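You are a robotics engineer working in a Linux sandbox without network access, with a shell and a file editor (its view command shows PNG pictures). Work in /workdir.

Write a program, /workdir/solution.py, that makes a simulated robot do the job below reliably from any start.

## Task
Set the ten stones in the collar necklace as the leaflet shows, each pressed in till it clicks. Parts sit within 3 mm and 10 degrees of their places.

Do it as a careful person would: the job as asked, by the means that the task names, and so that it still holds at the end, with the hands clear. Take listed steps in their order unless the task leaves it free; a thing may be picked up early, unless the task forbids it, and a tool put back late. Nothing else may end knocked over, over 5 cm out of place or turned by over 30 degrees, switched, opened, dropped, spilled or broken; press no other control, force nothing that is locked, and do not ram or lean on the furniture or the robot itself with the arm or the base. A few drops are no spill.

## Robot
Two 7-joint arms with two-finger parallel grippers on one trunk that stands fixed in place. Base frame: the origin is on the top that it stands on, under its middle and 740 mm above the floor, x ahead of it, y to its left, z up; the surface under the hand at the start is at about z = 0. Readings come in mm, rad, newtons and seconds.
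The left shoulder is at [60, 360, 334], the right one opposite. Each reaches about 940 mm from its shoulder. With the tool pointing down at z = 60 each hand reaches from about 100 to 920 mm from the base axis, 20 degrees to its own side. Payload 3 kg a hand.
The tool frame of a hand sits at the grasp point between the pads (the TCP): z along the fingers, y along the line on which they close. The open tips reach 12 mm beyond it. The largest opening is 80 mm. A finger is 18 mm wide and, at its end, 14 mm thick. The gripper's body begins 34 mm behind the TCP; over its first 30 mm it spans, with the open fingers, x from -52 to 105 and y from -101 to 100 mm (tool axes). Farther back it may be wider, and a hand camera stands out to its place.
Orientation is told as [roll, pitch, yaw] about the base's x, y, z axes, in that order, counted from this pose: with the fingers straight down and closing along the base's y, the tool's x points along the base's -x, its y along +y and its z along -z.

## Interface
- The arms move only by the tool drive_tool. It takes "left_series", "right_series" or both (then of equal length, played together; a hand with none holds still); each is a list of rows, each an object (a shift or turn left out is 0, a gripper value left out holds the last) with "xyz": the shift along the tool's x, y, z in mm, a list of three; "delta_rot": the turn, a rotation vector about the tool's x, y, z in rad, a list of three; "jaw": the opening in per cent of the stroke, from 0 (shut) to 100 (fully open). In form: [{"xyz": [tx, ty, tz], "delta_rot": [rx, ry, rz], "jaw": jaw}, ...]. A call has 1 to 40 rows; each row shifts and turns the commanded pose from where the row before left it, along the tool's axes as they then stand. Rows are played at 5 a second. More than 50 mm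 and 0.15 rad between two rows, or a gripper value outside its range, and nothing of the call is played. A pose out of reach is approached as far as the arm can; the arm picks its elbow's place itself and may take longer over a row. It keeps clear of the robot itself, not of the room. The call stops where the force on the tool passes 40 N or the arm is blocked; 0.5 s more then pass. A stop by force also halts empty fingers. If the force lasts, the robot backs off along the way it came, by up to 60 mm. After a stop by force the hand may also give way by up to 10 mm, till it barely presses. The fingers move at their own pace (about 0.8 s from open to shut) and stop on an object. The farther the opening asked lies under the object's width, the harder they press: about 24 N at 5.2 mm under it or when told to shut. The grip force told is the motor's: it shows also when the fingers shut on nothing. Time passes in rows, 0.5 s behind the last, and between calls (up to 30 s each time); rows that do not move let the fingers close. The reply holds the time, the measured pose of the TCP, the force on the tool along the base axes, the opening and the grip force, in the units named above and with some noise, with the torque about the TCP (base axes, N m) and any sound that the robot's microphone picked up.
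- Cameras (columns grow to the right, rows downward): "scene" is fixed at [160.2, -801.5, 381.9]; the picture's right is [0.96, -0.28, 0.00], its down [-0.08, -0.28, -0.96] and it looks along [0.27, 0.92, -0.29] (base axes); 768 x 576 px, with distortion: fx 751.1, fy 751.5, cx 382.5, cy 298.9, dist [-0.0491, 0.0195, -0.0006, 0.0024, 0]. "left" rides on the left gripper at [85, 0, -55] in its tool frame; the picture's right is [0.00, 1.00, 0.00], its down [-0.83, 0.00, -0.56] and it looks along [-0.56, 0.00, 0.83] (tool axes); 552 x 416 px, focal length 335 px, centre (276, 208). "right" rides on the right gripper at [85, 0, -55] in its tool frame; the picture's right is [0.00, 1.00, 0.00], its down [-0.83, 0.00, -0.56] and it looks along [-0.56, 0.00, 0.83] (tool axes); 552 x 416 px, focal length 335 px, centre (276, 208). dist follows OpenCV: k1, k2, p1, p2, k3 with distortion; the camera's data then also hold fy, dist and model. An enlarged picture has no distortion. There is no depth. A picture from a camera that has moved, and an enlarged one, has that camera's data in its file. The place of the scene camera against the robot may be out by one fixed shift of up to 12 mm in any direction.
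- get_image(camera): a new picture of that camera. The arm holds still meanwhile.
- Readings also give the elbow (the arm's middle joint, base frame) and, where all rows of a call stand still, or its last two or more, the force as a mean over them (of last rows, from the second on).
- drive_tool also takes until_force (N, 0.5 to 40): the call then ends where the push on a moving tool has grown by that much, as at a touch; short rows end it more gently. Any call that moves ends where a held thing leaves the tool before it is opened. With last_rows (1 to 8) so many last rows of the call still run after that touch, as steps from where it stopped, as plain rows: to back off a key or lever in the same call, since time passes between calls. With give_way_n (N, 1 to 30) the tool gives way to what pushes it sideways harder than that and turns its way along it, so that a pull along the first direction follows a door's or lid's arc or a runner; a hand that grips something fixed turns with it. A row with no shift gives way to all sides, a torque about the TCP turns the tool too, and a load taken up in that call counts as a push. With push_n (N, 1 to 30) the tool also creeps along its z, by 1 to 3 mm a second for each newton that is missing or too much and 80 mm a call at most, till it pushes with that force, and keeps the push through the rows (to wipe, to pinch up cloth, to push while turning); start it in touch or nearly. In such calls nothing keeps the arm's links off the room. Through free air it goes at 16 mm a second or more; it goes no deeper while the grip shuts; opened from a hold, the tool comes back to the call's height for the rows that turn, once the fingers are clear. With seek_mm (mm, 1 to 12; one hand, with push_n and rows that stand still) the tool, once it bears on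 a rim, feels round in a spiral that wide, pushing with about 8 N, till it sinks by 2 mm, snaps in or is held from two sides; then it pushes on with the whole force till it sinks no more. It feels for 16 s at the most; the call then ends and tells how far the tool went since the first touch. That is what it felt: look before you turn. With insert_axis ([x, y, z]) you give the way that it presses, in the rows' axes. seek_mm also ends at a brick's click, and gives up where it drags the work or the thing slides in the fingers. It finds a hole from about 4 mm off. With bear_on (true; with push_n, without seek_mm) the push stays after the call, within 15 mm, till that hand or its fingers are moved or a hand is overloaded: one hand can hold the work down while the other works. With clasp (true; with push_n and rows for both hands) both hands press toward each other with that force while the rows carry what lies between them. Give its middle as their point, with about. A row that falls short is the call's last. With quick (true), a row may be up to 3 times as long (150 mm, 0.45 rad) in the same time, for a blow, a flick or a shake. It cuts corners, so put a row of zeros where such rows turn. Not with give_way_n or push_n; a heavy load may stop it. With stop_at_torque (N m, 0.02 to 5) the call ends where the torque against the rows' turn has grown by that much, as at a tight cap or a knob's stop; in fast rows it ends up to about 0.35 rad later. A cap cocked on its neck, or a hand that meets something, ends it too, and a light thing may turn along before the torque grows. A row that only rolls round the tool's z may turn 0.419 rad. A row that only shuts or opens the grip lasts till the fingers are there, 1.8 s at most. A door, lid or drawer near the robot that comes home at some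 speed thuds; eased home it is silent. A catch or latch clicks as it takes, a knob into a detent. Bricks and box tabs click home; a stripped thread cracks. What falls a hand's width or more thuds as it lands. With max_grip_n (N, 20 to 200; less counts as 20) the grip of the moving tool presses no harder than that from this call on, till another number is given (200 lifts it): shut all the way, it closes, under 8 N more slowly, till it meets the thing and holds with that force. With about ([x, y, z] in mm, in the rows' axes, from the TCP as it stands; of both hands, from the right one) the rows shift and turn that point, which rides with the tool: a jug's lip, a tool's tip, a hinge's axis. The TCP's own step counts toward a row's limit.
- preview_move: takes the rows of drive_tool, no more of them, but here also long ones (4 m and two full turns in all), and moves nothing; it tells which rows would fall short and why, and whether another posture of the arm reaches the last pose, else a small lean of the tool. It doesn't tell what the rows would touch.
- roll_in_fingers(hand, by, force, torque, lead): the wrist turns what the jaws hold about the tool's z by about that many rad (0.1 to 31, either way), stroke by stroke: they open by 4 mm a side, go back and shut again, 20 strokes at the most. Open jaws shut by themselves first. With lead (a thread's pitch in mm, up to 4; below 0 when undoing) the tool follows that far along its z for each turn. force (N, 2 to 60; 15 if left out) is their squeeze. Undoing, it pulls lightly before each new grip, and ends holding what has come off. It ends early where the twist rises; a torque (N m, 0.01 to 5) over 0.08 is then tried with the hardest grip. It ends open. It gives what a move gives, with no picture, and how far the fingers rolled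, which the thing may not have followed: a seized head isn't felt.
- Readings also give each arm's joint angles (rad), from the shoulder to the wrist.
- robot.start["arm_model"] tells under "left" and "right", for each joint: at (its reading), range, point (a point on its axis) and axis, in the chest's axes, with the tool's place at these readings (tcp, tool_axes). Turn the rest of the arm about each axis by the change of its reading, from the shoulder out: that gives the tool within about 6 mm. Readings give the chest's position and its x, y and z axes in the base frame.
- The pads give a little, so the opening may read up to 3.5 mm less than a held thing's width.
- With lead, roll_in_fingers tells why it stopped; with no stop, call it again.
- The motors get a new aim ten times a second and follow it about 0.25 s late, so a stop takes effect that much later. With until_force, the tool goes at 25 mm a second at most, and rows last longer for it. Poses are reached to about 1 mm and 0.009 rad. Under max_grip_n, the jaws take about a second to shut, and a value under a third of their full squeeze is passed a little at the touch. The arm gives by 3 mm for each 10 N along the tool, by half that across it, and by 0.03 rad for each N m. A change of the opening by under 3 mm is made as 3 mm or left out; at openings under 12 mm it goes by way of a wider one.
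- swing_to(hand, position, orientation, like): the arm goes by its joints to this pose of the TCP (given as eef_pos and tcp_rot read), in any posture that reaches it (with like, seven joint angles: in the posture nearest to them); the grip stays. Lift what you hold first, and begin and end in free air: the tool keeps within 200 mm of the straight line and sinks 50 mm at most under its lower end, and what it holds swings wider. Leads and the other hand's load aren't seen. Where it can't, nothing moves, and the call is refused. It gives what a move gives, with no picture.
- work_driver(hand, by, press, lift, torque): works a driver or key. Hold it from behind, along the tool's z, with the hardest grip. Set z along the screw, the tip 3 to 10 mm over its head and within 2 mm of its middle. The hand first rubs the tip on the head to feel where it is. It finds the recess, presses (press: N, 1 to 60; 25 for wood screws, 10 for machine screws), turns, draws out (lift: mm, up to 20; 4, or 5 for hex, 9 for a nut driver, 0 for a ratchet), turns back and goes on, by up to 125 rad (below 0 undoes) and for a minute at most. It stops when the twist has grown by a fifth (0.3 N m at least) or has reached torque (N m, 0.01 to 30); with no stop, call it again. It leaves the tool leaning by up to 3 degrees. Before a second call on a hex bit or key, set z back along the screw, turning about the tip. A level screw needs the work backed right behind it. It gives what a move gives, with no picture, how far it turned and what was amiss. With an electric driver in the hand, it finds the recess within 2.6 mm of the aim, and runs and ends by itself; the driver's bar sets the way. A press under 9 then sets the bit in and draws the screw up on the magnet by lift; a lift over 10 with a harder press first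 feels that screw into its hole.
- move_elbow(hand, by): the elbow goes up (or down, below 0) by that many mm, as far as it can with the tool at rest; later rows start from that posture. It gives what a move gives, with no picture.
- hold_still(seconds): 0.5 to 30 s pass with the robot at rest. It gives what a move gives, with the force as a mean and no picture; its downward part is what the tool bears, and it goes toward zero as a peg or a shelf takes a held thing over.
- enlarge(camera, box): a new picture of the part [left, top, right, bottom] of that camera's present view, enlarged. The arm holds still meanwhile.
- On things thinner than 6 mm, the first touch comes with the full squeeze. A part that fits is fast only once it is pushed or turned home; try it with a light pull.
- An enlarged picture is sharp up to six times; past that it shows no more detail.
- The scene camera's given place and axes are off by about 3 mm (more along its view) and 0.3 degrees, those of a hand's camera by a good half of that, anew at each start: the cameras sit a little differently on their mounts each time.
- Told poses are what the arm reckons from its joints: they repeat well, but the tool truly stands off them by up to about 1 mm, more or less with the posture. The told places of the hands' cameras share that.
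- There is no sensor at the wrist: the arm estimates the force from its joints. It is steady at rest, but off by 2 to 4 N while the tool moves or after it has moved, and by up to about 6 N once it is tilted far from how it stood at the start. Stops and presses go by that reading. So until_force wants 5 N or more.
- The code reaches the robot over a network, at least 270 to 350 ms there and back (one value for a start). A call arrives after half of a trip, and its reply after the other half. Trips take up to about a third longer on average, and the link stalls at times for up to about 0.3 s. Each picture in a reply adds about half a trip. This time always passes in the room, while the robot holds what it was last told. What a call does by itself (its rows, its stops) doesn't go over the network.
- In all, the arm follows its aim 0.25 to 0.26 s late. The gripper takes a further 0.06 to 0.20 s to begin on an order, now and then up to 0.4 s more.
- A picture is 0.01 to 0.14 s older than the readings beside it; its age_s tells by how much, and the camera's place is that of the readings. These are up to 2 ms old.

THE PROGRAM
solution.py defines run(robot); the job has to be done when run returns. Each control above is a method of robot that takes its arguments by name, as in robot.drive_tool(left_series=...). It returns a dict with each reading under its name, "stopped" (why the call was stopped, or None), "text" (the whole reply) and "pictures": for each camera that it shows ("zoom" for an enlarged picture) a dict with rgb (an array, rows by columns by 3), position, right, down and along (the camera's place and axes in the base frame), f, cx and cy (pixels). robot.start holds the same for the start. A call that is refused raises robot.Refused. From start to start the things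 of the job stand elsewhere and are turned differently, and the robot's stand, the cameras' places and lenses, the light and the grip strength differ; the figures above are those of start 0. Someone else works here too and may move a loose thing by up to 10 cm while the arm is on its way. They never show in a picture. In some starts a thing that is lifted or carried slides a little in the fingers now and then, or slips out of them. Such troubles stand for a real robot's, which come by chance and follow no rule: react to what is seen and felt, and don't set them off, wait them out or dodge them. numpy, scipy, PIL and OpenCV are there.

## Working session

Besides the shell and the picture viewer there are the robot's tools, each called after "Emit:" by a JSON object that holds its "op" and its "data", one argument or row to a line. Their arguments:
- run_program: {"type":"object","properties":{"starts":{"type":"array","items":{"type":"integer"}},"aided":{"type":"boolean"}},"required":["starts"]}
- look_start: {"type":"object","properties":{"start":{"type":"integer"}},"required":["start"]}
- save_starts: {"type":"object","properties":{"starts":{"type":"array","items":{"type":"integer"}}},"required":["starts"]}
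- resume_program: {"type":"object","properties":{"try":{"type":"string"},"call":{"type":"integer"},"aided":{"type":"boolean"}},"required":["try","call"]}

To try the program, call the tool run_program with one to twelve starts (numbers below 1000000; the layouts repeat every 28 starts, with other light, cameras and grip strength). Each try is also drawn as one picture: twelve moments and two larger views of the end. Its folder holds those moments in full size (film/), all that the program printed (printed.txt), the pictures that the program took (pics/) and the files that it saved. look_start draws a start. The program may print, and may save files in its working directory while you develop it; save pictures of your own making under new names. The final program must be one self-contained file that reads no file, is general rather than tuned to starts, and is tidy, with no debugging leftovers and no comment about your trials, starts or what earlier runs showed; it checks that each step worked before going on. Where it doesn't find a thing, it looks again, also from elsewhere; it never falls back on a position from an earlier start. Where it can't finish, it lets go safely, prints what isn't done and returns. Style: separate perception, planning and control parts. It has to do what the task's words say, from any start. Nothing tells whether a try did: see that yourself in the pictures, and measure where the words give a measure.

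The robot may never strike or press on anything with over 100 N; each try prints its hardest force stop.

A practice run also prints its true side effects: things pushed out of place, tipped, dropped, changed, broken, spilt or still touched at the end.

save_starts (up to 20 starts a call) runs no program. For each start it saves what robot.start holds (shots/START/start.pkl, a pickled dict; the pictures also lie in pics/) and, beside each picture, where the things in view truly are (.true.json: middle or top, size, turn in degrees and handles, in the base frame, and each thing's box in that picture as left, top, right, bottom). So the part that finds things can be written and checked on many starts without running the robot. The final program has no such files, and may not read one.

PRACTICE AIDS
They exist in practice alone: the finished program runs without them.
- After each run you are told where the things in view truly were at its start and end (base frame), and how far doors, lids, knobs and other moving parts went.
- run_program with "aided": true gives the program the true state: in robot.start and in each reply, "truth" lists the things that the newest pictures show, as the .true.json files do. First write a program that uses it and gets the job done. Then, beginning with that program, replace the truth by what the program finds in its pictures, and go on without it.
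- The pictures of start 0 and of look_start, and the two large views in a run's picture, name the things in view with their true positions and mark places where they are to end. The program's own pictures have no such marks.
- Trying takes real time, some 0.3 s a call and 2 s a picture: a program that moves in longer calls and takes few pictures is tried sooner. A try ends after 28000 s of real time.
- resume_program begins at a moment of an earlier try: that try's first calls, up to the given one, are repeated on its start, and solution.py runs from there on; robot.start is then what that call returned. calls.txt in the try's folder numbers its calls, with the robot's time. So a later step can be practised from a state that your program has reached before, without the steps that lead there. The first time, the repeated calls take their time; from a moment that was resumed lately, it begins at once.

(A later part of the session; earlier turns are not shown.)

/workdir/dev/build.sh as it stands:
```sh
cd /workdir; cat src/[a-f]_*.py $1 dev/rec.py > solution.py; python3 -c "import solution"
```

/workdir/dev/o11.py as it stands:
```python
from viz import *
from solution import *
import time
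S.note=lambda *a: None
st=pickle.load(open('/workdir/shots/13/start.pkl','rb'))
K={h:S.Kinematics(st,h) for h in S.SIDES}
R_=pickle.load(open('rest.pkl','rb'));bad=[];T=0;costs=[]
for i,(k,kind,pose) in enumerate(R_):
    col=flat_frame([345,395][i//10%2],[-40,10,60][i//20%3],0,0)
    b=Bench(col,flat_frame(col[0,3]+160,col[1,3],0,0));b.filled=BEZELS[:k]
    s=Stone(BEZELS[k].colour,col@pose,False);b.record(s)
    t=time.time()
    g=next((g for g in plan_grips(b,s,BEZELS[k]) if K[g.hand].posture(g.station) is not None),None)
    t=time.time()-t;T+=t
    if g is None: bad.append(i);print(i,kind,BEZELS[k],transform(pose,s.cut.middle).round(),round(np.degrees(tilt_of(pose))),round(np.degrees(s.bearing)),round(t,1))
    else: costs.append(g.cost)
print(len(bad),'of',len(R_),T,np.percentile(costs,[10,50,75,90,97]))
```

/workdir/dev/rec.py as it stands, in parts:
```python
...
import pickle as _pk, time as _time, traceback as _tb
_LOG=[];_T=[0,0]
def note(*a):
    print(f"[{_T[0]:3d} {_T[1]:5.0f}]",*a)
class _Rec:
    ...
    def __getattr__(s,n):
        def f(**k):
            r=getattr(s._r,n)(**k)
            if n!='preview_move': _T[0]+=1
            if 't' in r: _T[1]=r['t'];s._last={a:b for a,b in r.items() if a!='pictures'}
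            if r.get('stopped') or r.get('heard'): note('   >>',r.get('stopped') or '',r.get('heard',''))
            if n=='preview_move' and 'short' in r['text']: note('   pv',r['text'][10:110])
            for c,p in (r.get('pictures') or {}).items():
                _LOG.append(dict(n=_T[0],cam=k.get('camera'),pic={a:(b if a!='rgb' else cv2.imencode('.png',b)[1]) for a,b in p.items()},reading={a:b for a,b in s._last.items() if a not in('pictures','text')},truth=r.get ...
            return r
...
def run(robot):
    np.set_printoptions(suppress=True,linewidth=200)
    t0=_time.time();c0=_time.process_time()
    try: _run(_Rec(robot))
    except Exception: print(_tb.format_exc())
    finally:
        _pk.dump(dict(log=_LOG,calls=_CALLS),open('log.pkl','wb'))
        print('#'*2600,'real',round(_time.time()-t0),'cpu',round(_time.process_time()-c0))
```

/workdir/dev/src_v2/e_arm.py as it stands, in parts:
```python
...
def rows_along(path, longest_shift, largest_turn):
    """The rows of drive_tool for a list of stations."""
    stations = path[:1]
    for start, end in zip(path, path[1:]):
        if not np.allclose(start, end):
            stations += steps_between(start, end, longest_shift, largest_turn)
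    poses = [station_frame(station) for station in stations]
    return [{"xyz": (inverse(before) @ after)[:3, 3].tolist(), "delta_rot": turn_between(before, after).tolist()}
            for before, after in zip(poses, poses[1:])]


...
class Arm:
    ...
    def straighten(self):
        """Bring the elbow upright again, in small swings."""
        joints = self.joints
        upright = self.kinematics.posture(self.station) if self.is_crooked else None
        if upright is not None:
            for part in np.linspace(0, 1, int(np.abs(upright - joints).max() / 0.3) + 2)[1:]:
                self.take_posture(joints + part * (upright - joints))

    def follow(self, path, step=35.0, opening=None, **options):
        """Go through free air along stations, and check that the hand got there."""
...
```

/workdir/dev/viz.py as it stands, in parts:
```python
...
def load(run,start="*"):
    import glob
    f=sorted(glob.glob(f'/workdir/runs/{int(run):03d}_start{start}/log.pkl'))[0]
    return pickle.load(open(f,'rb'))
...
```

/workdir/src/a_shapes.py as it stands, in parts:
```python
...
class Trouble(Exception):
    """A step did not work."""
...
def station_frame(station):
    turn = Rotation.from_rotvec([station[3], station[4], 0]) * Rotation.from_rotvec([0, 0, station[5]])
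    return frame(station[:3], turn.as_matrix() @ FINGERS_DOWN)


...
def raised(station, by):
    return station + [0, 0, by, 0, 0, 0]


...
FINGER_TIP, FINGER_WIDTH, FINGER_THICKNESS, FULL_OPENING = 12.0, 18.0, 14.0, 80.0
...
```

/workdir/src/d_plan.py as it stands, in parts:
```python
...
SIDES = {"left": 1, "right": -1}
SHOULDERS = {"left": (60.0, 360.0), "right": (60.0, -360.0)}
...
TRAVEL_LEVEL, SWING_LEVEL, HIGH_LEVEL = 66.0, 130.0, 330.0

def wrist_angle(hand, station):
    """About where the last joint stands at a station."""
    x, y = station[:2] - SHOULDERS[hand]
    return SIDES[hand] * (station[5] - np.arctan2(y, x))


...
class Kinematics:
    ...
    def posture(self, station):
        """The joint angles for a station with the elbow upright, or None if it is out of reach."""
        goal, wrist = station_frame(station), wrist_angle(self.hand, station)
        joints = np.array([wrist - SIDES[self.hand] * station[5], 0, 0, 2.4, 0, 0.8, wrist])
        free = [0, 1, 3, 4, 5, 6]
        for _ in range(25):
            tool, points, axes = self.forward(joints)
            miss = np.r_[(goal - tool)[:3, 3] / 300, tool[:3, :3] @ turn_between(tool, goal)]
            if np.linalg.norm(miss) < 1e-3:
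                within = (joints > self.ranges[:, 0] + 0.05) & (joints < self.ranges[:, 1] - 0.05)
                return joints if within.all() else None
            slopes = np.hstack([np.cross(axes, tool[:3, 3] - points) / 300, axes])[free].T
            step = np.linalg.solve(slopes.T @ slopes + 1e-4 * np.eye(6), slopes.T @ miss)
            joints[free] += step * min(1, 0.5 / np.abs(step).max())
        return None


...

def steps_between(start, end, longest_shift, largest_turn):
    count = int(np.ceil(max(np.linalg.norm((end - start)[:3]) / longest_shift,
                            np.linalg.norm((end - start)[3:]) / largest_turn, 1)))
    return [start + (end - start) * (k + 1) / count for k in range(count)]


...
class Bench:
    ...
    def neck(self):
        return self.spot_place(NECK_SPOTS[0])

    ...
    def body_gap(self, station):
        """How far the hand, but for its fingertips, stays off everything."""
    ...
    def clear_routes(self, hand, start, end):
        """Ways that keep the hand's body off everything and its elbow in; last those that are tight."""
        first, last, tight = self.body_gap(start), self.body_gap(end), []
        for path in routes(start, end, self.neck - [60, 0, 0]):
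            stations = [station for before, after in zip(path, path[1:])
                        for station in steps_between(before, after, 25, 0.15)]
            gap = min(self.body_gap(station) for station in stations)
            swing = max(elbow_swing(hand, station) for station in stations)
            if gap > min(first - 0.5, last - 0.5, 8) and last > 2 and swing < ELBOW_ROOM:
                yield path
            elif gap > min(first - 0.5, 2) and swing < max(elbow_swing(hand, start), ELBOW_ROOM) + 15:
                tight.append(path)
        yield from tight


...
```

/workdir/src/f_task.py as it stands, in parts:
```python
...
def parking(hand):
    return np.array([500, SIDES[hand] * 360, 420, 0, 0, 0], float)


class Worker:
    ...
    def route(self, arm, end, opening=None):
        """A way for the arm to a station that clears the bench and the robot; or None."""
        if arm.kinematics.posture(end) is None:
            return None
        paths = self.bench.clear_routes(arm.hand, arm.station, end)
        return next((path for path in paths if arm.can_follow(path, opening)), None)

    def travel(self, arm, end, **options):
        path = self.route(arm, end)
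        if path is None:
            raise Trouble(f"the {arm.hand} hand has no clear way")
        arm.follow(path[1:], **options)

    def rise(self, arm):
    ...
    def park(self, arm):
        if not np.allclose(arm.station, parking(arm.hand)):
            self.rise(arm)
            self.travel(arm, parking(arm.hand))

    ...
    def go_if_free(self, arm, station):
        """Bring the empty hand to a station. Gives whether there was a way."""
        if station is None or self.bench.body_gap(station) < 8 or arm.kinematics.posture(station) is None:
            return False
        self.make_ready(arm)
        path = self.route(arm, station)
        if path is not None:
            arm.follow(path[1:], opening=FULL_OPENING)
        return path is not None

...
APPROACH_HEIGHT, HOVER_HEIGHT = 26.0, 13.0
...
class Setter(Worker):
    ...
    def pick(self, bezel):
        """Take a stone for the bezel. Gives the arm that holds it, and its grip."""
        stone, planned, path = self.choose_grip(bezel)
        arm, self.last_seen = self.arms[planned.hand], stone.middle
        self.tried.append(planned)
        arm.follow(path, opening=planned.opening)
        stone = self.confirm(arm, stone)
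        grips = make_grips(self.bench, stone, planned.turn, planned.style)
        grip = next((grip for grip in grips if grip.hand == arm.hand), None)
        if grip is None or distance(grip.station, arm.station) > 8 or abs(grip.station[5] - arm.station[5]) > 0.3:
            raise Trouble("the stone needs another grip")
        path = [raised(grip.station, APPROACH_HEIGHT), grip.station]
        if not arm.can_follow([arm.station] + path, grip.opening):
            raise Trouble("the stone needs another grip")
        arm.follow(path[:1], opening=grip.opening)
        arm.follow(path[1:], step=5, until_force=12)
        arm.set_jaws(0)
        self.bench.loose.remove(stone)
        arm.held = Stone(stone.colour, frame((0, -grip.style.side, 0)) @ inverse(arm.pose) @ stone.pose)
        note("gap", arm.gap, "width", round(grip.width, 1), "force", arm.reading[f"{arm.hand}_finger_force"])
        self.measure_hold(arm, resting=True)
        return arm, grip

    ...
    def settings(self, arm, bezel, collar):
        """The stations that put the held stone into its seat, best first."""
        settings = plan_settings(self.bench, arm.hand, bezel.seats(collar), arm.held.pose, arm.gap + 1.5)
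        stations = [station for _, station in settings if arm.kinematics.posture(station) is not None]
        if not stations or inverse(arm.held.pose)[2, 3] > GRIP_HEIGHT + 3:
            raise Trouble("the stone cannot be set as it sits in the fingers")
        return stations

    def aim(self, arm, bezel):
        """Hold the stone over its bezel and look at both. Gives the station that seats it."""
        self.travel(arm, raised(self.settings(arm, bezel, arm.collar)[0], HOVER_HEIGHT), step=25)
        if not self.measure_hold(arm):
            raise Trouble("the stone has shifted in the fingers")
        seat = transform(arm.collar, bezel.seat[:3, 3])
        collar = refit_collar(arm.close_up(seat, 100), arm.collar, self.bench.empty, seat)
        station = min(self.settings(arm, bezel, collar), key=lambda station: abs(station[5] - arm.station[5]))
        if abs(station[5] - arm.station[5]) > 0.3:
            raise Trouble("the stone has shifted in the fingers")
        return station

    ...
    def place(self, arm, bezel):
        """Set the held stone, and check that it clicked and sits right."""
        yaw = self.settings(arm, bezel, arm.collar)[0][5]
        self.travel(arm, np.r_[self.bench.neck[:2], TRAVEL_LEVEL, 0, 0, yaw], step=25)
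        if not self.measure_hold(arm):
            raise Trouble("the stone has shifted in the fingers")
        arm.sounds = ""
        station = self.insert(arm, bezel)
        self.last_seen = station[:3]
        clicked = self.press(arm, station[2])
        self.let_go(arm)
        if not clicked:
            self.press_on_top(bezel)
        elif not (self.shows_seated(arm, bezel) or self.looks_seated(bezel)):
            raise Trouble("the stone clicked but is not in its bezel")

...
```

View /workdir/runs/021_start20/film.png

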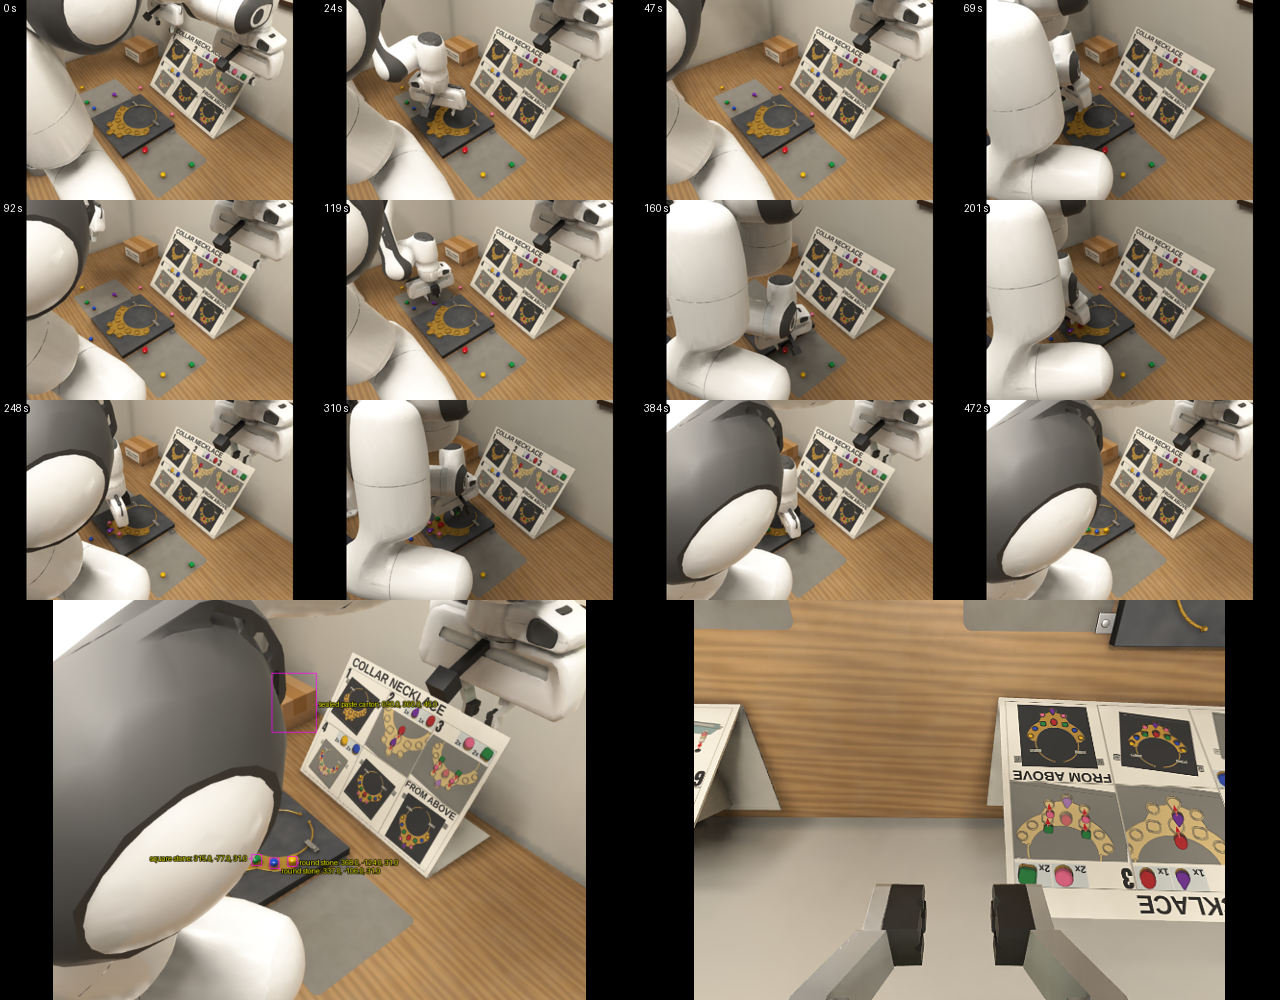

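```bash
cd /workdir; grep -E ' 1(4[3-9]|5[0-2])\.[0-9] s' runs/021_start20/calls.txt; cp solution.py dev/sol_021.py
cat > solution.py <<'E'
import numpy as np
def show(r,tag):
    print(tag, r.get('stopped'), r['left_eef_pos'], r['left_joint angles'], r['left_elbow'], r['left_ft_force'])
def run(robot):
    print(robot.start['text'][:600])
    show(robot.start,'start')
    robot.get_image(camera='scene')
    for by in (30,30,60):
        try:
            r=robot.move_elbow(hand='left',by=by); show(r,'elbow'); print(r['text'][:200])
        except robot.Refused as e: print('refused',e)
E
```

```text
129 143.0 s drive_tool
130 144.4 s drive_tool
131 144.7 s enlarge
132 145.3 s preview_move
133 149.4 s drive_tool
134 151.0 s swing_to
135 152.4 s swing_to
```

Emit:
{"op": "resume_program", "data": {
  "try": "021_start20",
  "call": 133
}}

```text
start 20: the program ran to its end; ended at 154 s after 4 calls; force stops 0; side effects: none; picture: runs/022_start20/film.png
truly, at the start (base frame, mm): oval stone middle [319.0, -182.0, 8.0], turned -49.0 degrees; pear stone middle [396.0, 158.0, 8.0], turned -172.0 degrees; square stone middle [272.0, 191.0, 8.0], turned -157.0 degrees; round stone middle [301.0, 302.0, 8.0], turned -78.0 degrees; round stone middle [517.0, -105.0, 8.0], turned 130.0 degrees; square stone middle [408.0, -334.0, 8.0], turned 174.0 degrees; round stone middle [278.0, 136.0, 8.0], turned 43.0 degrees; round stone middle [304.0, -302.0, 8.0], turned 74.0 degrees; round stone middle [519.0, 125.0, 8.0], turned 77.0 degrees; leaflet middle [659.0, -96.0, 133.0], turned -92.0 degrees; sealed paste carton middle [690.0, 360.0, 45.0], turned -86.0 degrees
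truly, at the end (base frame, mm): oval stone middle [319.0, -182.0, 8.0], turned -49.0 degrees; pear stone middle [261.0, -40.0, 31.0], turned -90.0 degrees; square stone middle [272.0, 191.0, 8.0], turned -157.0 degrees; round stone middle [301.0, 302.0, 8.0], turned -78.0 degrees; round stone middle [517.0, -105.0, 8.0], turned 130.0 degrees; square stone middle [408.0, -334.0, 8.0], turned 174.0 degrees; round stone middle [278.0, 136.0, 8.0], turned 43.0 degrees; round stone middle [304.0, -302.0, 8.0], turned 74.0 degrees; round stone middle [519.0, 125.0, 8.0], turned 77.0 degrees; sealed paste carton middle [690.0, 360.0, 45.0], turned -86.0 degrees
t: 149.4
left_eef_pos: [468.7, 310.2, 376.9]
left_tcp_rot: [-0.009, 0.0, -0.038]
left_ft_force: [-0.9, -1.6, -2.9]
left_wrist_torque: [0.09, -0.15, 0.23]
left_finger_gap: 24.1
left_finger_force: 0.0
left_joint angles: [0.885, -0.581, -0.66, 2.398, -0.356, 1.241, 0.389]
left_elbow: [24.1, 484.0, 634.1]
right_eef_pos: [499.8, -360.2, 420.1]
right_tcp_rot: [0.003, 0.002, 0.0]
right_ft_force: [-1.3, -0.6, -2.5]
right_wrist_torque: [0.05, -0.05, 0.1]
right_finger_gap: 80.1
right_finger_force: 0.0
right_joint angles: [0.005, -0.375, -0.005, 2.238, 0.0, 1.283, 0.0]
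right_elbow: [21.2, -361.2, 657.9]

start stopped in row 17 (left hand): the arm was blocked; the commanded pose is now the measured one [468.7, 310.2, 376.9] [0.885, -0.581, -0.66, 2.398, -0.356, 1.241, 0.389] [24.1, 484.0, 634.1] [-0.9, -1.6, -2.9]
elbow None [467.6, 308.0, 375.5] [0.545, -0.485, -0.37, 2.414, -0.175, 1.19, 0.237] [7.0, 427.0, 649.2] [-0.2, -1.0, -1.4]
t: 151.4
left_eef_pos: [467.6, 308.0, 375.5]
left_tcp_rot: [-0.007, 0.0, -0.042]
left_ft_force: [-0.2, -1.0, -1.4]
left_wrist_torque: [0.08, -0.07, 0.16]
left_finger_gap: 24.1
left_finger_force: 0.1
l
elbow None [467.6, 308.1, 375.6] [0.545, -0.485, -0.372, 2.414, -0.176, 1.19, 0.237] [7.0, 427.0, 649.2] [-0.2, -1.0, -1.4]
t: 152.6
left_eef_pos: [467.6, 308.1, 375.6]
left_tcp_rot: [-0.007, 0.0, -0.042]
left_ft_force: [-0.2, -1.0, -1.4]
left_wrist_torque: [0.1, -0.07, 0.16]
left_finger_gap: 24.1
left_finger_force: 0.1
le
elbow None [467.6, 308.1, 375.6] [0.545, -0.485, -0.372, 2.414, -0.176, 1.19, 0.237] [7.0, 427.0, 649.2] [-0.1, -1.0, -1.4]
t: 153.8
left_eef_pos: [467.6, 308.1, 375.6]
left_tcp_rot: [-0.007, 0.0, -0.042]
left_ft_force: [-0.1, -1.0, -1.4]
left_wrist_torque: [0.08, -0.07, 0.16]
left_finger_gap: 24.1
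left_finger_force: 0.2
l
```

```bash
cd /workdir; ls runs/022_start20/pics runs/022_start20/film; grep -v '####' runs/020_start13/printed.txt | grep -B6 -A3 "blocked" | cut -c1-220
```

```text
runs/022_start20/film:
00_0s.png
01_13s.png
02_29s.png
03_41s.png
04_52s.png
05_69s.png
06_79s.png
07_97s.png
08_110s.png
09_126s.png
10_149s.png
11_154s.png

runs/022_start20/pics:
159_scene.json
159_scene.png
[272   471]    >> stopped in row 10 (left hand): the held thing left the tool; the commanded pose is now the measured one thud
exp the left hand stopped in row 10 (left hand): the held thing left the tool; the commanded pose is now the measured one
[272   471] ----- TURNED middle red stone []
[275   476] swing [ 1.07  0.24  0.22  2.18 -0.12  1.27 -2.92] [-0.05 -0.    0.05 -0.   -0.01  0.    0.01]
[276   478] swing [ 1.28  0.23  0.    2.18 -0.07  1.26 -2.96] [-0.08  0.    0.08 -0.   -0.02  0.    0.01]
[280   488] standing red [ 335.9 -150.5   19.9] 76.9 1.0 0.07 0.96
[281   493]    >> stopped in row 10 (left hand): the arm was blocked (forearm on something outside); the commanded pose is now the measured one 
middle red stone: the left hand stopped in row 10 (left hand): the arm was blocked (forearm on something outside); the commanded pose is now the measured one
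[282   494] swing [ 0.98 -0.69 -0.19  2.79 -0.14  1.03  0.89] [-0.04  0.01  0.04  0.    0.03 -0.01 -0.02]
[283   496] swing [ 0.79 -0.67  0.    2.79  0.01  1.02  0.77] [ 0.02 -0.   -0.02  0.   -0.01 -0.    0.01]
[285   500] swing [ 0.51 -0.45 -0.43  2.23 -0.19  1.31  0.17] [-0.03  0.04  0.02  0.01  0.03 -0.02 -0.02]
```

View /workdir/runs/022_start20/pics/159_scene.png

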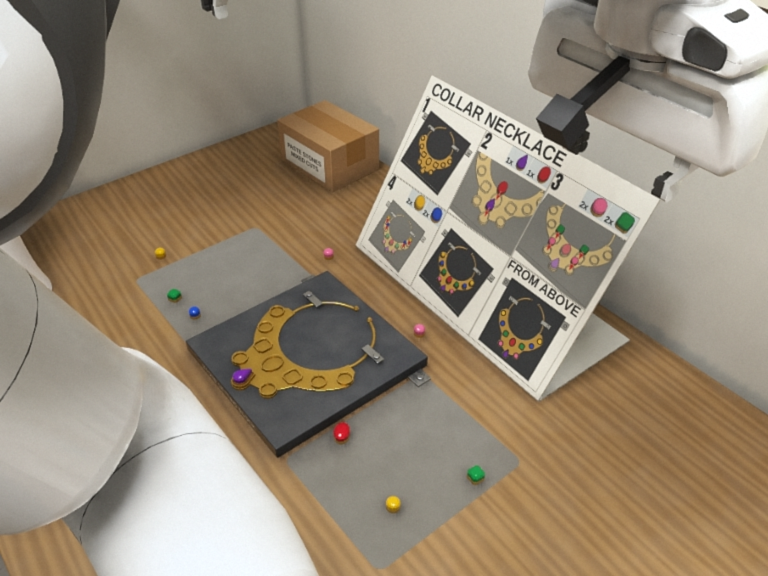

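```bash
cd /workdir; cat runs/022_start20/pics/159_scene.json; ls shots | head -40; grep -c "blocked" runs/01[4-9]*/printed.txt runs/02[01]*/printed.txt | grep -v ':0'; grep -h "blocked" runs/0*/printed.txt | grep '>>' | sed 's/.*>> //; s/;.*//; s/row [0-9]*//' | sort | uniq -c
```

```text
{"position": [20.1, -630.7, 734.7], "right": [0.7769, -0.6296, 0.0], "down": [-0.4228, -0.5217, -0.741], "along": [0.4665, 0.5757, -0.6715], "f": 701.5, "cx": 382.5, "cy": 298.9, "fy": 701.9, "dist": [-0.0491, 0.0195, -0.0006, 0.0024, 0], "model": "radial", "age_s": 0.108}0
1
10
11
12
13
14
15
16
17
18
19
2
20
21
22
23
24
25
26
27
3
4
5
6
7
8
9
runs/016_start18/printed.txt:2
runs/020_start13/printed.txt:2
runs/021_start20/printed.txt:2
      1 stopped in  (left hand): the arm was blocked
      3 stopped in  (left hand): the arm was blocked (forearm on something outside)
      1 stopped in  (right hand): the arm was blocked (arm near the robot's body)
```

```bash
cd /workdir; python3 - <<'E'
import json,numpy as np,cv2
c=json.load(open('runs/022_start20/pics/159_scene.json'))
K=np.array([[c['f'],0,c['cx']],[0,c['fy'],c['cy']],[0,0,1]])
for p in [(52,197),(150,165),(275,124),(385,165),(640,338),(760,408)]:
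    u=cv2.undistortPoints(np.array([[p]],float),K,np.array(c['dist'])).ravel()
    d=u[0]*np.array(c['right'])+u[1]*np.array(c['down'])+np.array(c['along'])
    print(p,(np.array(c['position'])-d*c['position'][2]/d[2]).round())
E
grep -l "forearm on" runs/0*/printed.txt; for f in $(grep -l "forearm on" runs/0*/printed.txt); do grep -v '####' $f | grep -B3 -A3 ">>.*forearm on" | cut -c1-170; done
```

```text
(52, 197) [225. 614.   0.]
(150, 165) [420. 601.   0.]
(275, 124) [704. 584.   0.]
(385, 165) [783. 303.   0.]
(640, 338) [ 771. -307.    0.]
(760, 408) [ 787. -490.    0.]
runs/009_start9/printed.txt
runs/020_start13/printed.txt
[ 93   119]    pv left hand would fall short: row 7, 8 (row 7: the arm would meet the other arm; short by 30.0 mm and 0.0 rad; another posture of the arm reaches the last
[ 93   119]    pv left hand would fall short: row 4, 5, 6 (row 4: the arm would meet the other arm; short by 35.0 mm and 0.192 rad; another posture of the arm reaches the
[ 93   119]    pv left hand would fall short: row 7, 8, 9 (row 7: the arm would meet the other arm; short by 37.0 mm and 0.0 rad; another posture of the arm reaches the l
[ 94   128]    >> stopped in row 10 (left hand): the arm was blocked (forearm on something outside); the commanded pose is now the measured one 
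middle red stone: the left hand stopped in row 10 (left hand): the arm was blocked (forearm on something outside); the commanded pose is now the measured one
[ 96   131]    >> stopped in row 2 (left hand): the arm was blocked (forearm on something outside); the commanded pose is now the measured one 
Traceback (most recent call last):
  File "solution.py", line 1137, in set_stone
    arm, in_tool = self.pick(min(stones, key=lambda stone: distance(stone.middle, seat)), bezel)
[275   476] swing [ 1.07  0.24  0.22  2.18 -0.12  1.27 -2.92] [-0.05 -0.    0.05 -0.   -0.01  0.    0.01]
[276   478] swing [ 1.28  0.23  0.    2.18 -0.07  1.26 -2.96] [-0.08  0.    0.08 -0.   -0.02  0.    0.01]
[280   488] standing red [ 335.9 -150.5   19.9] 76.9 1.0 0.07 0.96
[281   493]    >> stopped in row 10 (left hand): the arm was blocked (forearm on something outside); the commanded pose is now the measured one 
middle red stone: the left hand stopped in row 10 (left hand): the arm was blocked (forearm on something outside); the commanded pose is now the measured one
[282   494] swing [ 0.98 -0.69 -0.19  2.79 -0.14  1.03  0.89] [-0.04  0.01  0.04  0.    0.03 -0.01 -0.02]
[283   496] swing [ 0.79 -0.67  0.    2.79  0.01  1.02  0.77] [ 0.02 -0.   -0.02  0.   -0.01 -0.    0.01]
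```

```bash
cd /workdir; python3 - <<'E'
import re
p='src/d_plan.py'; s=open(p).read()
s=s.replace('''def wrist_angle(hand, station):
    """About where the last joint stands at a station."""
    x, y = station[:2] - SHOULDERS[hand]
    return SIDES[hand] * (station[5] - np.arctan2(y, x))
''','''def arm_angle(hand, station):
    """How far the arm is turned outward about its shoulder at a station."""
    x, y = station[:2] - SHOULDERS[hand]
    return SIDES[hand] * np.arctan2(y, x)


def wrist_angle(hand, station):
    """About where the last joint stands at a station."""
    return SIDES[hand] * station[5] - arm_angle(hand, station)
''')
s=s.replace('''        joints = np.array([wrist - SIDES[self.hand] * station[5], 0, 0, 2.4, 0, 0.8, wrist])
''','''        joints = np.array([-arm_angle(self.hand, station), 0, 0, 2.4, 0, 0.8, wrist_angle(self.hand, station)])
''').replace('''        goal, wrist = station_frame(station), wrist_angle(self.hand, station)
''','''        goal = station_frame(station)
''')
s=s.replace('''def steps_between(start, end, longest_shift, largest_turn):
    count = int(np.ceil(max(np.linalg.norm((end - start)[:3]) / longest_shift,
                            np.linalg.norm((end - start)[3:]) / largest_turn, 1)))
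    return [start + (end - start) * (k + 1) / count for k in range(count)]
''','''def steps_along(path, longest_shift, largest_turn):
    """A path's first station, and others that follow the path in steps no larger than these."""
    stations = path[:1]
    for start, end in zip(path, path[1:]):
        change = end - start
        parts = max(np.linalg.norm(change[:3]) / longest_shift, np.linalg.norm(change[3:]) / largest_turn)
        stations += list(np.linspace(start, end, int(np.ceil(parts - 1e-6)) + 1)[1:])
    return stations
''')
s=s.replace('''            stations = [station for before, after in zip(path, path[1:])
                        for station in steps_between(before, after, 25, 0.15)]
''','''            stations = steps_along(path, 25, 0.15)
''')
open(p,'w').write(s)
p='src/e_arm.py'; s=open(p).read()
s=s.replace('''    stations = path[:1]
    for start, end in zip(path, path[1:]):
        if not np.allclose(start, end):
            stations += steps_between(start, end, longest_shift, largest_turn)
    poses = [station_frame(station) for station in stations]
''','''    poses = [station_frame(station) for station in steps_along(path, longest_shift, largest_turn)]
''')
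open(p,'w').write(s)
p='src/f_task.py'; s=open(p).read()
s=s.replace("np.array([500, SIDES[hand] * 360, 420, 0, 0, 0], float)","np.array([540, SIDES[hand] * 360, 420, 0, 0, 0], float)")
s=s.replace('''    def travel(self, arm, end, **options):
        path = self.route(arm, end)
        if path is None:
            raise Trouble(f"the {arm.hand} hand has no clear way")
        arm.follow(path[1:], **options)
''','''    def way_to(self, arm, end):
        path = self.route(arm, end)
        if path is None:
            raise Trouble(f"the {arm.hand} hand has no clear way")
        return path

    def carry(self, arm, end):
        arm.follow(self.way_to(arm, end)[1:], step=25)

    def cross(self, arm, path, opening=None):
        """Take the empty hand along a path. As the arm turns outward, bring its elbow in now and then."""
        leg = []
        for station in steps_along([arm.station] + path, 35, 0.14):
            leg.append(station)
            turned = arm_angle(arm.hand, station) - arm_angle(arm.hand, arm.station)
            if turned > 0.35 and station[2] >= SWING_LEVEL and self.bench.body_gap(station) > 15:
                arm.follow(leg, opening=opening)
                arm.straighten()
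                leg = []
        if leg:
            arm.follow(leg, opening=opening)
''')
s=s.replace("            self.travel(arm, parking(arm.hand))","            self.cross(arm, self.way_to(arm, parking(arm.hand)))")
s=s.replace("            arm.follow(path[1:], opening=FULL_OPENING)","            self.cross(arm, path, FULL_OPENING)")
s=s.replace("        arm.follow(path, opening=planned.opening)","        self.cross(arm, path, planned.opening)")
s=s.replace("self.travel(arm, raised(self.settings(arm, bezel, arm.collar)[0], HOVER_HEIGHT), step=25)","self.carry(arm, raised(self.settings(arm, bezel, arm.collar)[0], HOVER_HEIGHT))")
s=s.replace("self.travel(arm, np.r_[self.bench.neck[:2], TRAVEL_LEVEL, 0, 0, yaw], step=25)","self.carry(arm, np.r_[self.bench.neck[:2], TRAVEL_LEVEL, 0, 0, yaw])")
open(p,'w').write(s)
p='dev/rec.py'; s=open(p).read()
s=s.replace("            if r.get('stopped')","            if 'left_elbow' in r:\n                _T[2]=max(_T[2],r['left_elbow'][1]);_T[3]=min(_T[3],r['right_elbow'][1])\n                if r['left_elbow'][1]>440: note('ELBOW',r['left_elbow'],r['left_eef_pos'],r['left_joint angles'])\n            if r.get('stopped')").replace("_T=[0,0]","_T=[0,0,0,0]").replace("print('#'*2600,","print('elbows',_T[2],_T[3]);print('#'*2600,")
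open(p,'w').write(s)
E
grep -n "travel(\|steps_between" src/*.py dev/drop.py dev/x5.py dev/o11.py; cat dev/x5.py dev/drop.py
```

```text
# ---- experiment: turn stones on their heads, then find, right and set them
_lean=lean_along
_pg=plan_grips
def run(robot):
    global lean_along,plan_grips
    st=Setter(robot)
    st.get_bearings();st.survey()
    for k in (6,0,1,4,8):
        bezel=BEZELS[k]
        lean_along=lambda axis,yaw: wrapped(_lean(axis,yaw)+np.pi)
        plan_grips=lambda bench,stone,bezel: fetching_grips(bench,stone)
        try:
            for _ in range(4):
                st.tried=[]
                if st.bench.lacks(bezel.colour): st.search(bezel.colour,st.last_seen)
                if any(tilt_of(s.pose)>2.9 for s in st.bench.stones(bezel.colour)): break
                st.pick(bezel);st.empty_hands()
        except Trouble as e: print('exp',e)
        lean_along,plan_grips=_lean,_pg
        note('----- TURNED',bezel,[round(tilt_of(s.pose),2) for s in st.bench.stones(bezel.colour)])
        st.set_stone(bezel)
    print([str(b) for b in st.bench.filled])
    for arm in st.arms.values(): st.withdraw(arm)

# ---- experiment: let each stone fall once, to practise finding and righting it
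_rng=np.random.default_rng(int(__import__('time').time()*1000)%100000)
_done=set()
_place=Setter.place
def _dropping(self,arm,bezel):
    if bezel in _done: return _place(self,arm,bezel)
    _done.add(bezel)
    for _ in range(50):
        u=_rng.random();pitch=0
        if u<0.6:
            a=_rng.uniform(-1.5,1.5);r=_rng.uniform(62,145 if abs(a)<0.5 else 108);p=[-r*np.cos(a),r*np.sin(a)];kind='plate'
            if _rng.random()<0.3: pitch=0.7
        elif u<0.75:
            p=[_rng.uniform(-159,30),_rng.choice([-118,118])+_rng.uniform(-3,8)*1] if _rng.random()<.6 else [-159-_rng.uniform(-2,6),_rng.uniform(-110,110)];kind='edge'
        elif u<0.82:
            p=[_rng.uniform(15,45),_rng.choice([-1,1])*_rng.uniform(50,95)];kind='clamp'
        else:
            p=[_rng.uniform(-200,30),_rng.choice([-1,1])*_rng.uniform(140,250)];kind='bench';pitch=0.78
        P=transform(self.bench.collar,[*p,TRAVEL_LEVEL])
        st=pitched(P,-0.4*SIDES[arm.hand],pitch)
        path=self.route(arm,st)
        if path is not None: break
    arm.follow(path[1:],step=25)
    go=_rng.uniform(0,12);d=heading(_rng.uniform(0,6.28))
    arm.follow([st-np.r_[d*go*2,0,0,0,0]])
    end=st+np.r_[d*go*3,0,0,0,0]
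    arm.play(with_opening(rows_along([arm.station,end],max(go,1),0.1),arm.gap+12))
    arm.station=end
    arm.set_jaws(0)
    note('DROP',kind,P[:2].round(),pitch,round(go))
    raise Trouble('dropped on purpose')
Setter.place=_dropping
_insp=Worker.inspect
def _inspect(self,colour,place):
    _insp(self,colour,place)
    T=_LOG[-1]['truth'] or []
    T=T['things'] if isinstance(T,dict) else T
    T=[t for t in T if 'stone' in t['name'] and distance(t.get('centre',[0,0]),place)<22]
    note('TRUTH near',colour,place.round(),[(t['name'][:4],t['centre'],t['yaw'],t['tilt']) for t in T])
Worker.inspect=_inspect
```

```bash
cd /workdir; cat src/b_vision.py
```

```text
# ======================================================================================
# Perception: pictures and edge fitting
# ======================================================================================

class View:
    """A picture of a hand's camera. The mount corrects the camera's told place; the gap between the
    fingers and the collar's frame tell what they and the pad hide."""

    def __init__(self, picture, mount, gap, collar):
        rgb = np.ascontiguousarray(picture["rgb"])
        self.f, self.centre = picture["f"], np.array([picture["cx"], picture["cy"]])
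        self.size = np.array(rgb.shape[1::-1])
        self.log = np.log(cv2.GaussianBlur(rgb.astype(np.float32), (0, 0), 0.7) + 8)
        axes = np.column_stack([picture[name] for name in ("right", "down", "along")])
        self.pose = frame(picture["position"], Rotation.from_matrix(axes).as_matrix()) @ mount
        self.gap, self.collar = gap, collar

    def pixels(self, in_camera):
        return self.centre + self.f * in_camera[..., :2] / np.maximum(in_camera[..., 2:], 1.0)

    def project(self, points):
        return self.pixels(transform(inverse(self.pose), points))

    def on_level(self, pixel, z):
        """Where the ray through a pixel meets the level z."""
        ray = self.pose[:3, :3] @ np.r_[(pixel - self.centre) / self.f, 1]
        return self.pose[:3, 3] + ray * (z - self.pose[2, 3]) / min(ray[2], -1e-3)

    def scale_at(self, point):
        """Pixels per mm."""
        return self.f / np.linalg.norm(point - self.pose[:3, 3])

    def shows(self, in_camera, border=3):
        """Which points lie in the picture and are not hidden."""
        pixels = self.pixels(in_camera)
        inside = ((pixels > border) & (pixels < self.size - border)).all(-1) & (in_camera[..., 2] > 1)
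        return inside & ~self.behind_fingers(in_camera) & ~self.behind_pad(in_camera)

    def behind_fingers(self, in_camera):
        eye = CAMERA_IN_TOOL[:3, 3]
        rays = in_camera @ CAMERA_IN_TOOL[:3, :3].T
        part = (FINGER_WIDTH / 2 - eye[0]) / np.minimum(rays[..., 0], -1e-3)
        front = eye + rays * part[..., None]
        sideways, along = np.abs(front[..., 1]) - self.gap / 2, front[..., 2]
        flare = np.maximum(-along - 3, 0)
        return (part < 1) & (along < FINGER_TIP + 2) & (sideways > -2 - 0.3 * flare) & (sideways < 18 + 1.5 * flare)

    def behind_pad(self, in_camera):
        if self.collar is None:
            return np.zeros(in_camera.shape[:-1], bool)
        to_collar = inverse(self.collar) @ self.pose
        eye, rays = to_collar[:3, 3], in_camera @ to_collar[:3, :3].T
        crossing = eye + rays * (PAD_TOP - eye[2]) / np.minimum(rays[..., 2:], -1e-3)
        return (eye[2] + rays[..., 2] < PAD_TOP - 2) & on_pad(crossing[..., 0], crossing[..., 1], margin=1.5)

    def sample(self, pixels):
        where = (pixels - 0.5).astype(np.float32)
        return cv2.remap(self.log, where[..., 0], where[..., 1], cv2.INTER_LINEAR, borderMode=cv2.BORDER_REPLICATE)


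def edge_samples(starts, ends, spacing):
    """Points along line pieces, clear of the corners, and the line's direction at each."""
    points, directions = [np.zeros((0, 3))], [np.zeros((0, 3))]
    for start, end in zip(starts, ends):
        count = max(int(np.linalg.norm(end - start) / spacing), 1)
        points.append(start + np.outer((np.arange(count) + 1) / (count + 1), end - start))
        directions.append(np.tile(unit(end - start), (count, 1)))
    return np.vstack(points), np.vstack(directions)


def match_edges(view, to_camera, points, directions, window):
    """Look across each model edge, by up to window mm, for the strongest step in the picture.

    Gives the model points that found one, the pixels found, the normals there (scaled to turn
    pixels into mm) and how many points were in sight.
    """
    in_camera = transform(to_camera, points)
    scale = view.f / np.median(in_camera[:, 2])
    reach = max(window * scale, 1.5) + 1
    seen = view.shows(in_camera, reach + 3)
    if not seen.any():
        return points[:0], np.zeros((0, 2)), np.zeros((0, 2)), 0
    points, pixels = points[seen], view.pixels(in_camera[seen])
    along = unit(view.pixels(transform(to_camera, points + 0.1 * directions[seen])) - pixels)
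    across = along[:, ::-1] * [1, -1]
    offsets = np.arange(-np.ceil(reach), np.ceil(reach) + 0.1, 0.5)
    line = pixels[:, None] + offsets[:, None] * across[:, None]
    profile = np.mean([view.sample(line + shift * along[:, None]) for shift in (-2, -1, 0, 1, 2)], 0)
    profile = np.exp(profile / 2)
    steps = np.linalg.norm(profile[:, 4:] - profile[:, :-4], axis=-1)
    best = steps.argmax(1)
    found = (best > 0) & (best < steps.shape[1] - 1) & (steps.max(1) > 0.25)
    rows, best = np.nonzero(found)[0], best[found]
    before, peak, after = (steps[rows, best + k] for k in (-1, 0, 1))
    offset = offsets[best + 2] + 0.25 * (before - after) / (before - 2 * peak + after - 1e-9)
    return points[rows], pixels[rows] + offset[:, None] * across[rows], across[rows] / scale, len(points)


def fit_edges(views, placement, edges, spread, windows, start=None):
    """Fit a model to the edges in some views.

    placement(change, view) takes the model to that view's camera, edges(eye, window) lists the
    model's edges that show from there, and spread is how far each entry of change may be from 0.
    Gives the change and the share of the edge points that lie on an edge of the pictures.
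    """
    spread = np.asarray(spread, float)
    change = np.zeros(len(spread)) if start is None else start
    for window in windows:
        matches = []
        for view in views:
            to_camera = placement(change, view)
            matches.append(match_edges(view, to_camera, *edges(inverse(to_camera)[:3, 3], window), window))

        def misses(trial):
            return np.concatenate([
                ((view.pixels(transform(placement(trial, view), points)) - pixels) * normals).sum(1)
                for view, (points, pixels, normals, _) in zip(views, matches)])

        noise = max(window / 4, 0.1)
        for _ in range(4):
            miss = misses(change)
            slopes = np.column_stack([(misses(change + step) - miss) / 1e-3 for step in np.diag(spread * 1e-3)])
            weights = 0.25 / (noise ** 2 + miss ** 2)
            normal = slopes.T @ (slopes * weights[:, None]) + np.eye(len(spread))
            change = change - spread * np.linalg.solve(normal, slopes.T @ (weights * miss) + change / spread)
    in_sight = sum(match[3] for match in matches)
    return change, (np.abs(misses(change)) < 2 * noise).sum() / max(in_sight, 20)


# ======================================================================================
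# Perception: the collar and the leaflet
# ======================================================================================

MAP_STEP = 2.0
MAP_X, MAP_Y = np.arange(0, 800, MAP_STEP), np.arange(-600, 600, MAP_STEP)


def from_above(view, z):
    """The view laid on the level z (rows along x, columns along y), and which cells it shows."""
    cells = np.stack(np.broadcast_arrays(MAP_X[:, None], MAP_Y, z), -1)
    in_camera = transform(inverse(view.pose), cells)
    return view.sample(view.pixels(in_camera)), view.shows(in_camera)


def best_placement(respond, yaws):
    """The place and yaw where respond(yaw), a map of scores, is highest; and that score."""
    best = None
    for yaw in yaws:
        _, score, _, (column, row) = cv2.minMaxLoc(respond(yaw))
        if best is None or score > best[1]:
            best = flat_frame(MAP_X[row], MAP_Y[column], 0, yaw), score
    return best


def stencil(yaw, radius):
    """Coordinates of a square of map cells, in a frame at its middle that is turned by yaw."""
    steps = np.arange(-radius, radius + 1, MAP_STEP)
    x, y = np.meshgrid(steps, steps, indexing="ij")
    return x * np.cos(yaw) + y * np.sin(yaw), y * np.cos(yaw) - x * np.sin(yaw)


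def on_plate(x, y):
    """Whether points of the collar's frame lie over its gold plate."""
    radius = np.hypot(x, y)
    lobe = (radius < 132) & (x < 0) & (np.abs(y) < 52 + 0.45 * (x + 86))
    covered = (radius > NECK_RADIUS) & (((radius < PLATE_RADIUS) & (x < -8)) | (lobe & (radius > 90)))
    for bezel in BEZELS:
        covered = covered | (np.hypot(x - bezel.x, y - bezel.y) < 12)
    return covered


def on_pad(x, y, margin=0.0):
    (x0, y0), (x1, y1) = PAD[0] - margin, PAD[2] + margin
    return (x > x0) & (x < x1) & (y > y0) & (y < y1)


def match_collar(view):
    """The collar's rough frame, from its bright shape on the dark pad, and how well that stands out."""
    colours, shown = from_above(view, PLATE_TOP)
    warmth = np.where(shown, colours[..., 0] - 0.5 * colours[..., 2], 0).astype(np.float32)
    warmth[~shown] = np.median(warmth[shown])

    def respond(yaw):
        x, y = stencil(yaw, 200)
        gold = on_plate(x, y)
        dark = on_pad(x, y) & ~gold
        return cv2.filter2D(warmth, -1, (gold / gold.sum() - dark / dark.sum()).astype(np.float32))

    pose, _ = best_placement(respond, np.radians(np.arange(-180, 180, 6)))
    return best_placement(respond, yaw_of(pose) + np.radians(np.arange(-5, 6)))


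def find_collar(views):
    """The collar's rough frame, from the view that shows it best; None if none does."""
    pose, contrast = max((match_collar(view) for view in views), key=lambda match: match[1])
    return pose if contrast > 0.5 else None


def find_leaflet(views):
    """The frame of the middle of the leaflet's bottom edge, x pointing behind it; or None."""
    rises, counts = 0.0, 0.0
    for view in views:
        colours, shown = from_above(view, 0.0)
        near, far = colours[:-4], colours[4:]
        paper = far[..., 0] - far[..., 2] < 0.45
        rise = np.clip(far[..., 2] - near[..., 2], -0.3, 0.9) * paper * (near[..., 0] - near[..., 2] > 0.35)
        shown = shown[:-4] & shown[4:]
        rises = rises + np.pad(rise * shown, ((2, 2), (0, 0)))
        counts = counts + np.pad(shown, ((2, 2), (0, 0)))
    rises = (rises / np.maximum(counts, 1)).astype(np.float32)

    def respond(yaw):
        x, y = stencil(yaw, LEAFLET_WIDTH / 2)
        edge = np.maximum(1 - np.abs(x) / 4, 0) * (np.abs(y) < LEAFLET_WIDTH / 2)
        return cv2.filter2D(rises, -1, (edge / edge.sum()).astype(np.float32))

    pose, score = best_placement(respond, np.radians(np.arange(-40, 40.5, 1)))
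    return pose if score > 0.35 else None


class CollarEdges:
    """The edges of the collar in its own frame: for a wide search those against the dark pad, for a
    narrow one those of the plate and of the given (empty) bezels."""

    def __init__(self, bezels):
        def ring(polygon, z, spacing=1.6, beyond=0.0):
            corners = at_height(polygon, z)
            points, directions = edge_samples(corners, np.roll(corners, -1, 0), spacing)
            wanted = np.hypot(*points[:, :2].T) > beyond
            return points[wanted], directions[wanted]

        def arc(radius, degrees, sense):
            out = heading(np.radians(degrees))
            return at_height(radius * out, PLATE_TOP), at_height(sense * out[:, ::-1] * [-1, 1], 0)

        # Each part shows while the eye lies outside of it by so much, from and to, for each mm of height.
        self.pad = [(*ring(PAD, PAD_TOP, 8), -np.inf, 0.0)]
        arcs = [(*arc(NECK_RADIUS, np.arange(100, 261, 2), -1), -np.inf, 0.3),
                (*arc(PLATE_RADIUS, np.r_[117:147:1.5, 214:244:1.5], 1), -np.inf, 0.3)]
        self.outline, self.detail = list(arcs), list(arcs)
        for bezel in bezels:
            radius, outside = np.hypot(bezel.x, bezel.y), bezel.outline(BEZEL_OUTSIDE)
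            if radius > PLATE_RADIUS:
                self.outline += [(*ring(outside, BEZEL_RIM, 1.2, radius), -np.inf, 0.0),
                                 (*ring(outside, PAD_TOP + 1, 1.2, radius), 0.0, 0.3)]
            for margin, z, least, most in [(BEZEL_OUTSIDE, BEZEL_RIM, 0.2, np.inf),
                                           (BEZEL_MOUTH, BEZEL_RIM, -np.inf, 0.5),
                                           (BEZEL_WALL, BEZEL_RIM - CHAMFER_DEPTH, -np.inf, 0.4),
                                           (BEZEL_WALL, BEZEL_FLOOR, -np.inf, -0.3)]:
                self.detail.append((*ring(bezel.outline(margin), z), least, most))

    def __call__(self, eye, window):
        parts = self.outline + self.pad if window > 4 else self.outline if window > 0.8 else self.detail
        shown = []
        for points, directions, least, most in parts:
            to_eye = eye - points
            outside = (to_eye[:, 0] * directions[:, 1] - to_eye[:, 1] * directions[:, 0]) / to_eye[:, 2]
            shown.append(np.hstack([points, directions])[(outside > least) & (outside < most)])
        return np.hsplit(np.vstack(shown), 2)


def fit_collar_and_mount(wide_views, close_views, rough):
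    """The collar's frame and the camera's mount, from views of one hand turned different ways; or None."""
    def parts(change):
        return nudged(rough, np.r_[change[:2], 0, 0, 0, change[2]]), frame(change[3:6], change[6:])

    def placement(change, view):
        collar, mount = parts(change)
        return inverse(view.pose @ mount) @ collar

    edges, spread = CollarEdges(BEZELS), [8, 8, 0.05] + [2.5] * 3 + [0.004] * 3
    change, _ = fit_edges(wide_views, placement, edges, spread, (9, 6, 4, 3, 2))
    change, share = fit_edges(close_views, placement, edges, spread, (2, 1.2, 0.6, 0.5, 0.4), change)
    note("calibration share", round(share, 2))
    return parts(change) if share > 0.55 else None


def refit_collar(view, collar, bezels, about):
    """The collar's frame as one close view shows it, given a frame that is nearly right."""
    def moved(change):
        return nudged(frame(about), change) @ frame(-about) @ collar

    change, share = fit_edges([view], lambda change, view: inverse(view.pose) @ moved(change),
                              CollarEdges(bezels), [0.5] * 3 + [0.002] * 3, (0.8, 0.6, 0.5))
    note("hover collar", change[:3].round(2), round(share, 2))
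    return moved(change) if share > 0.3 else collar
```

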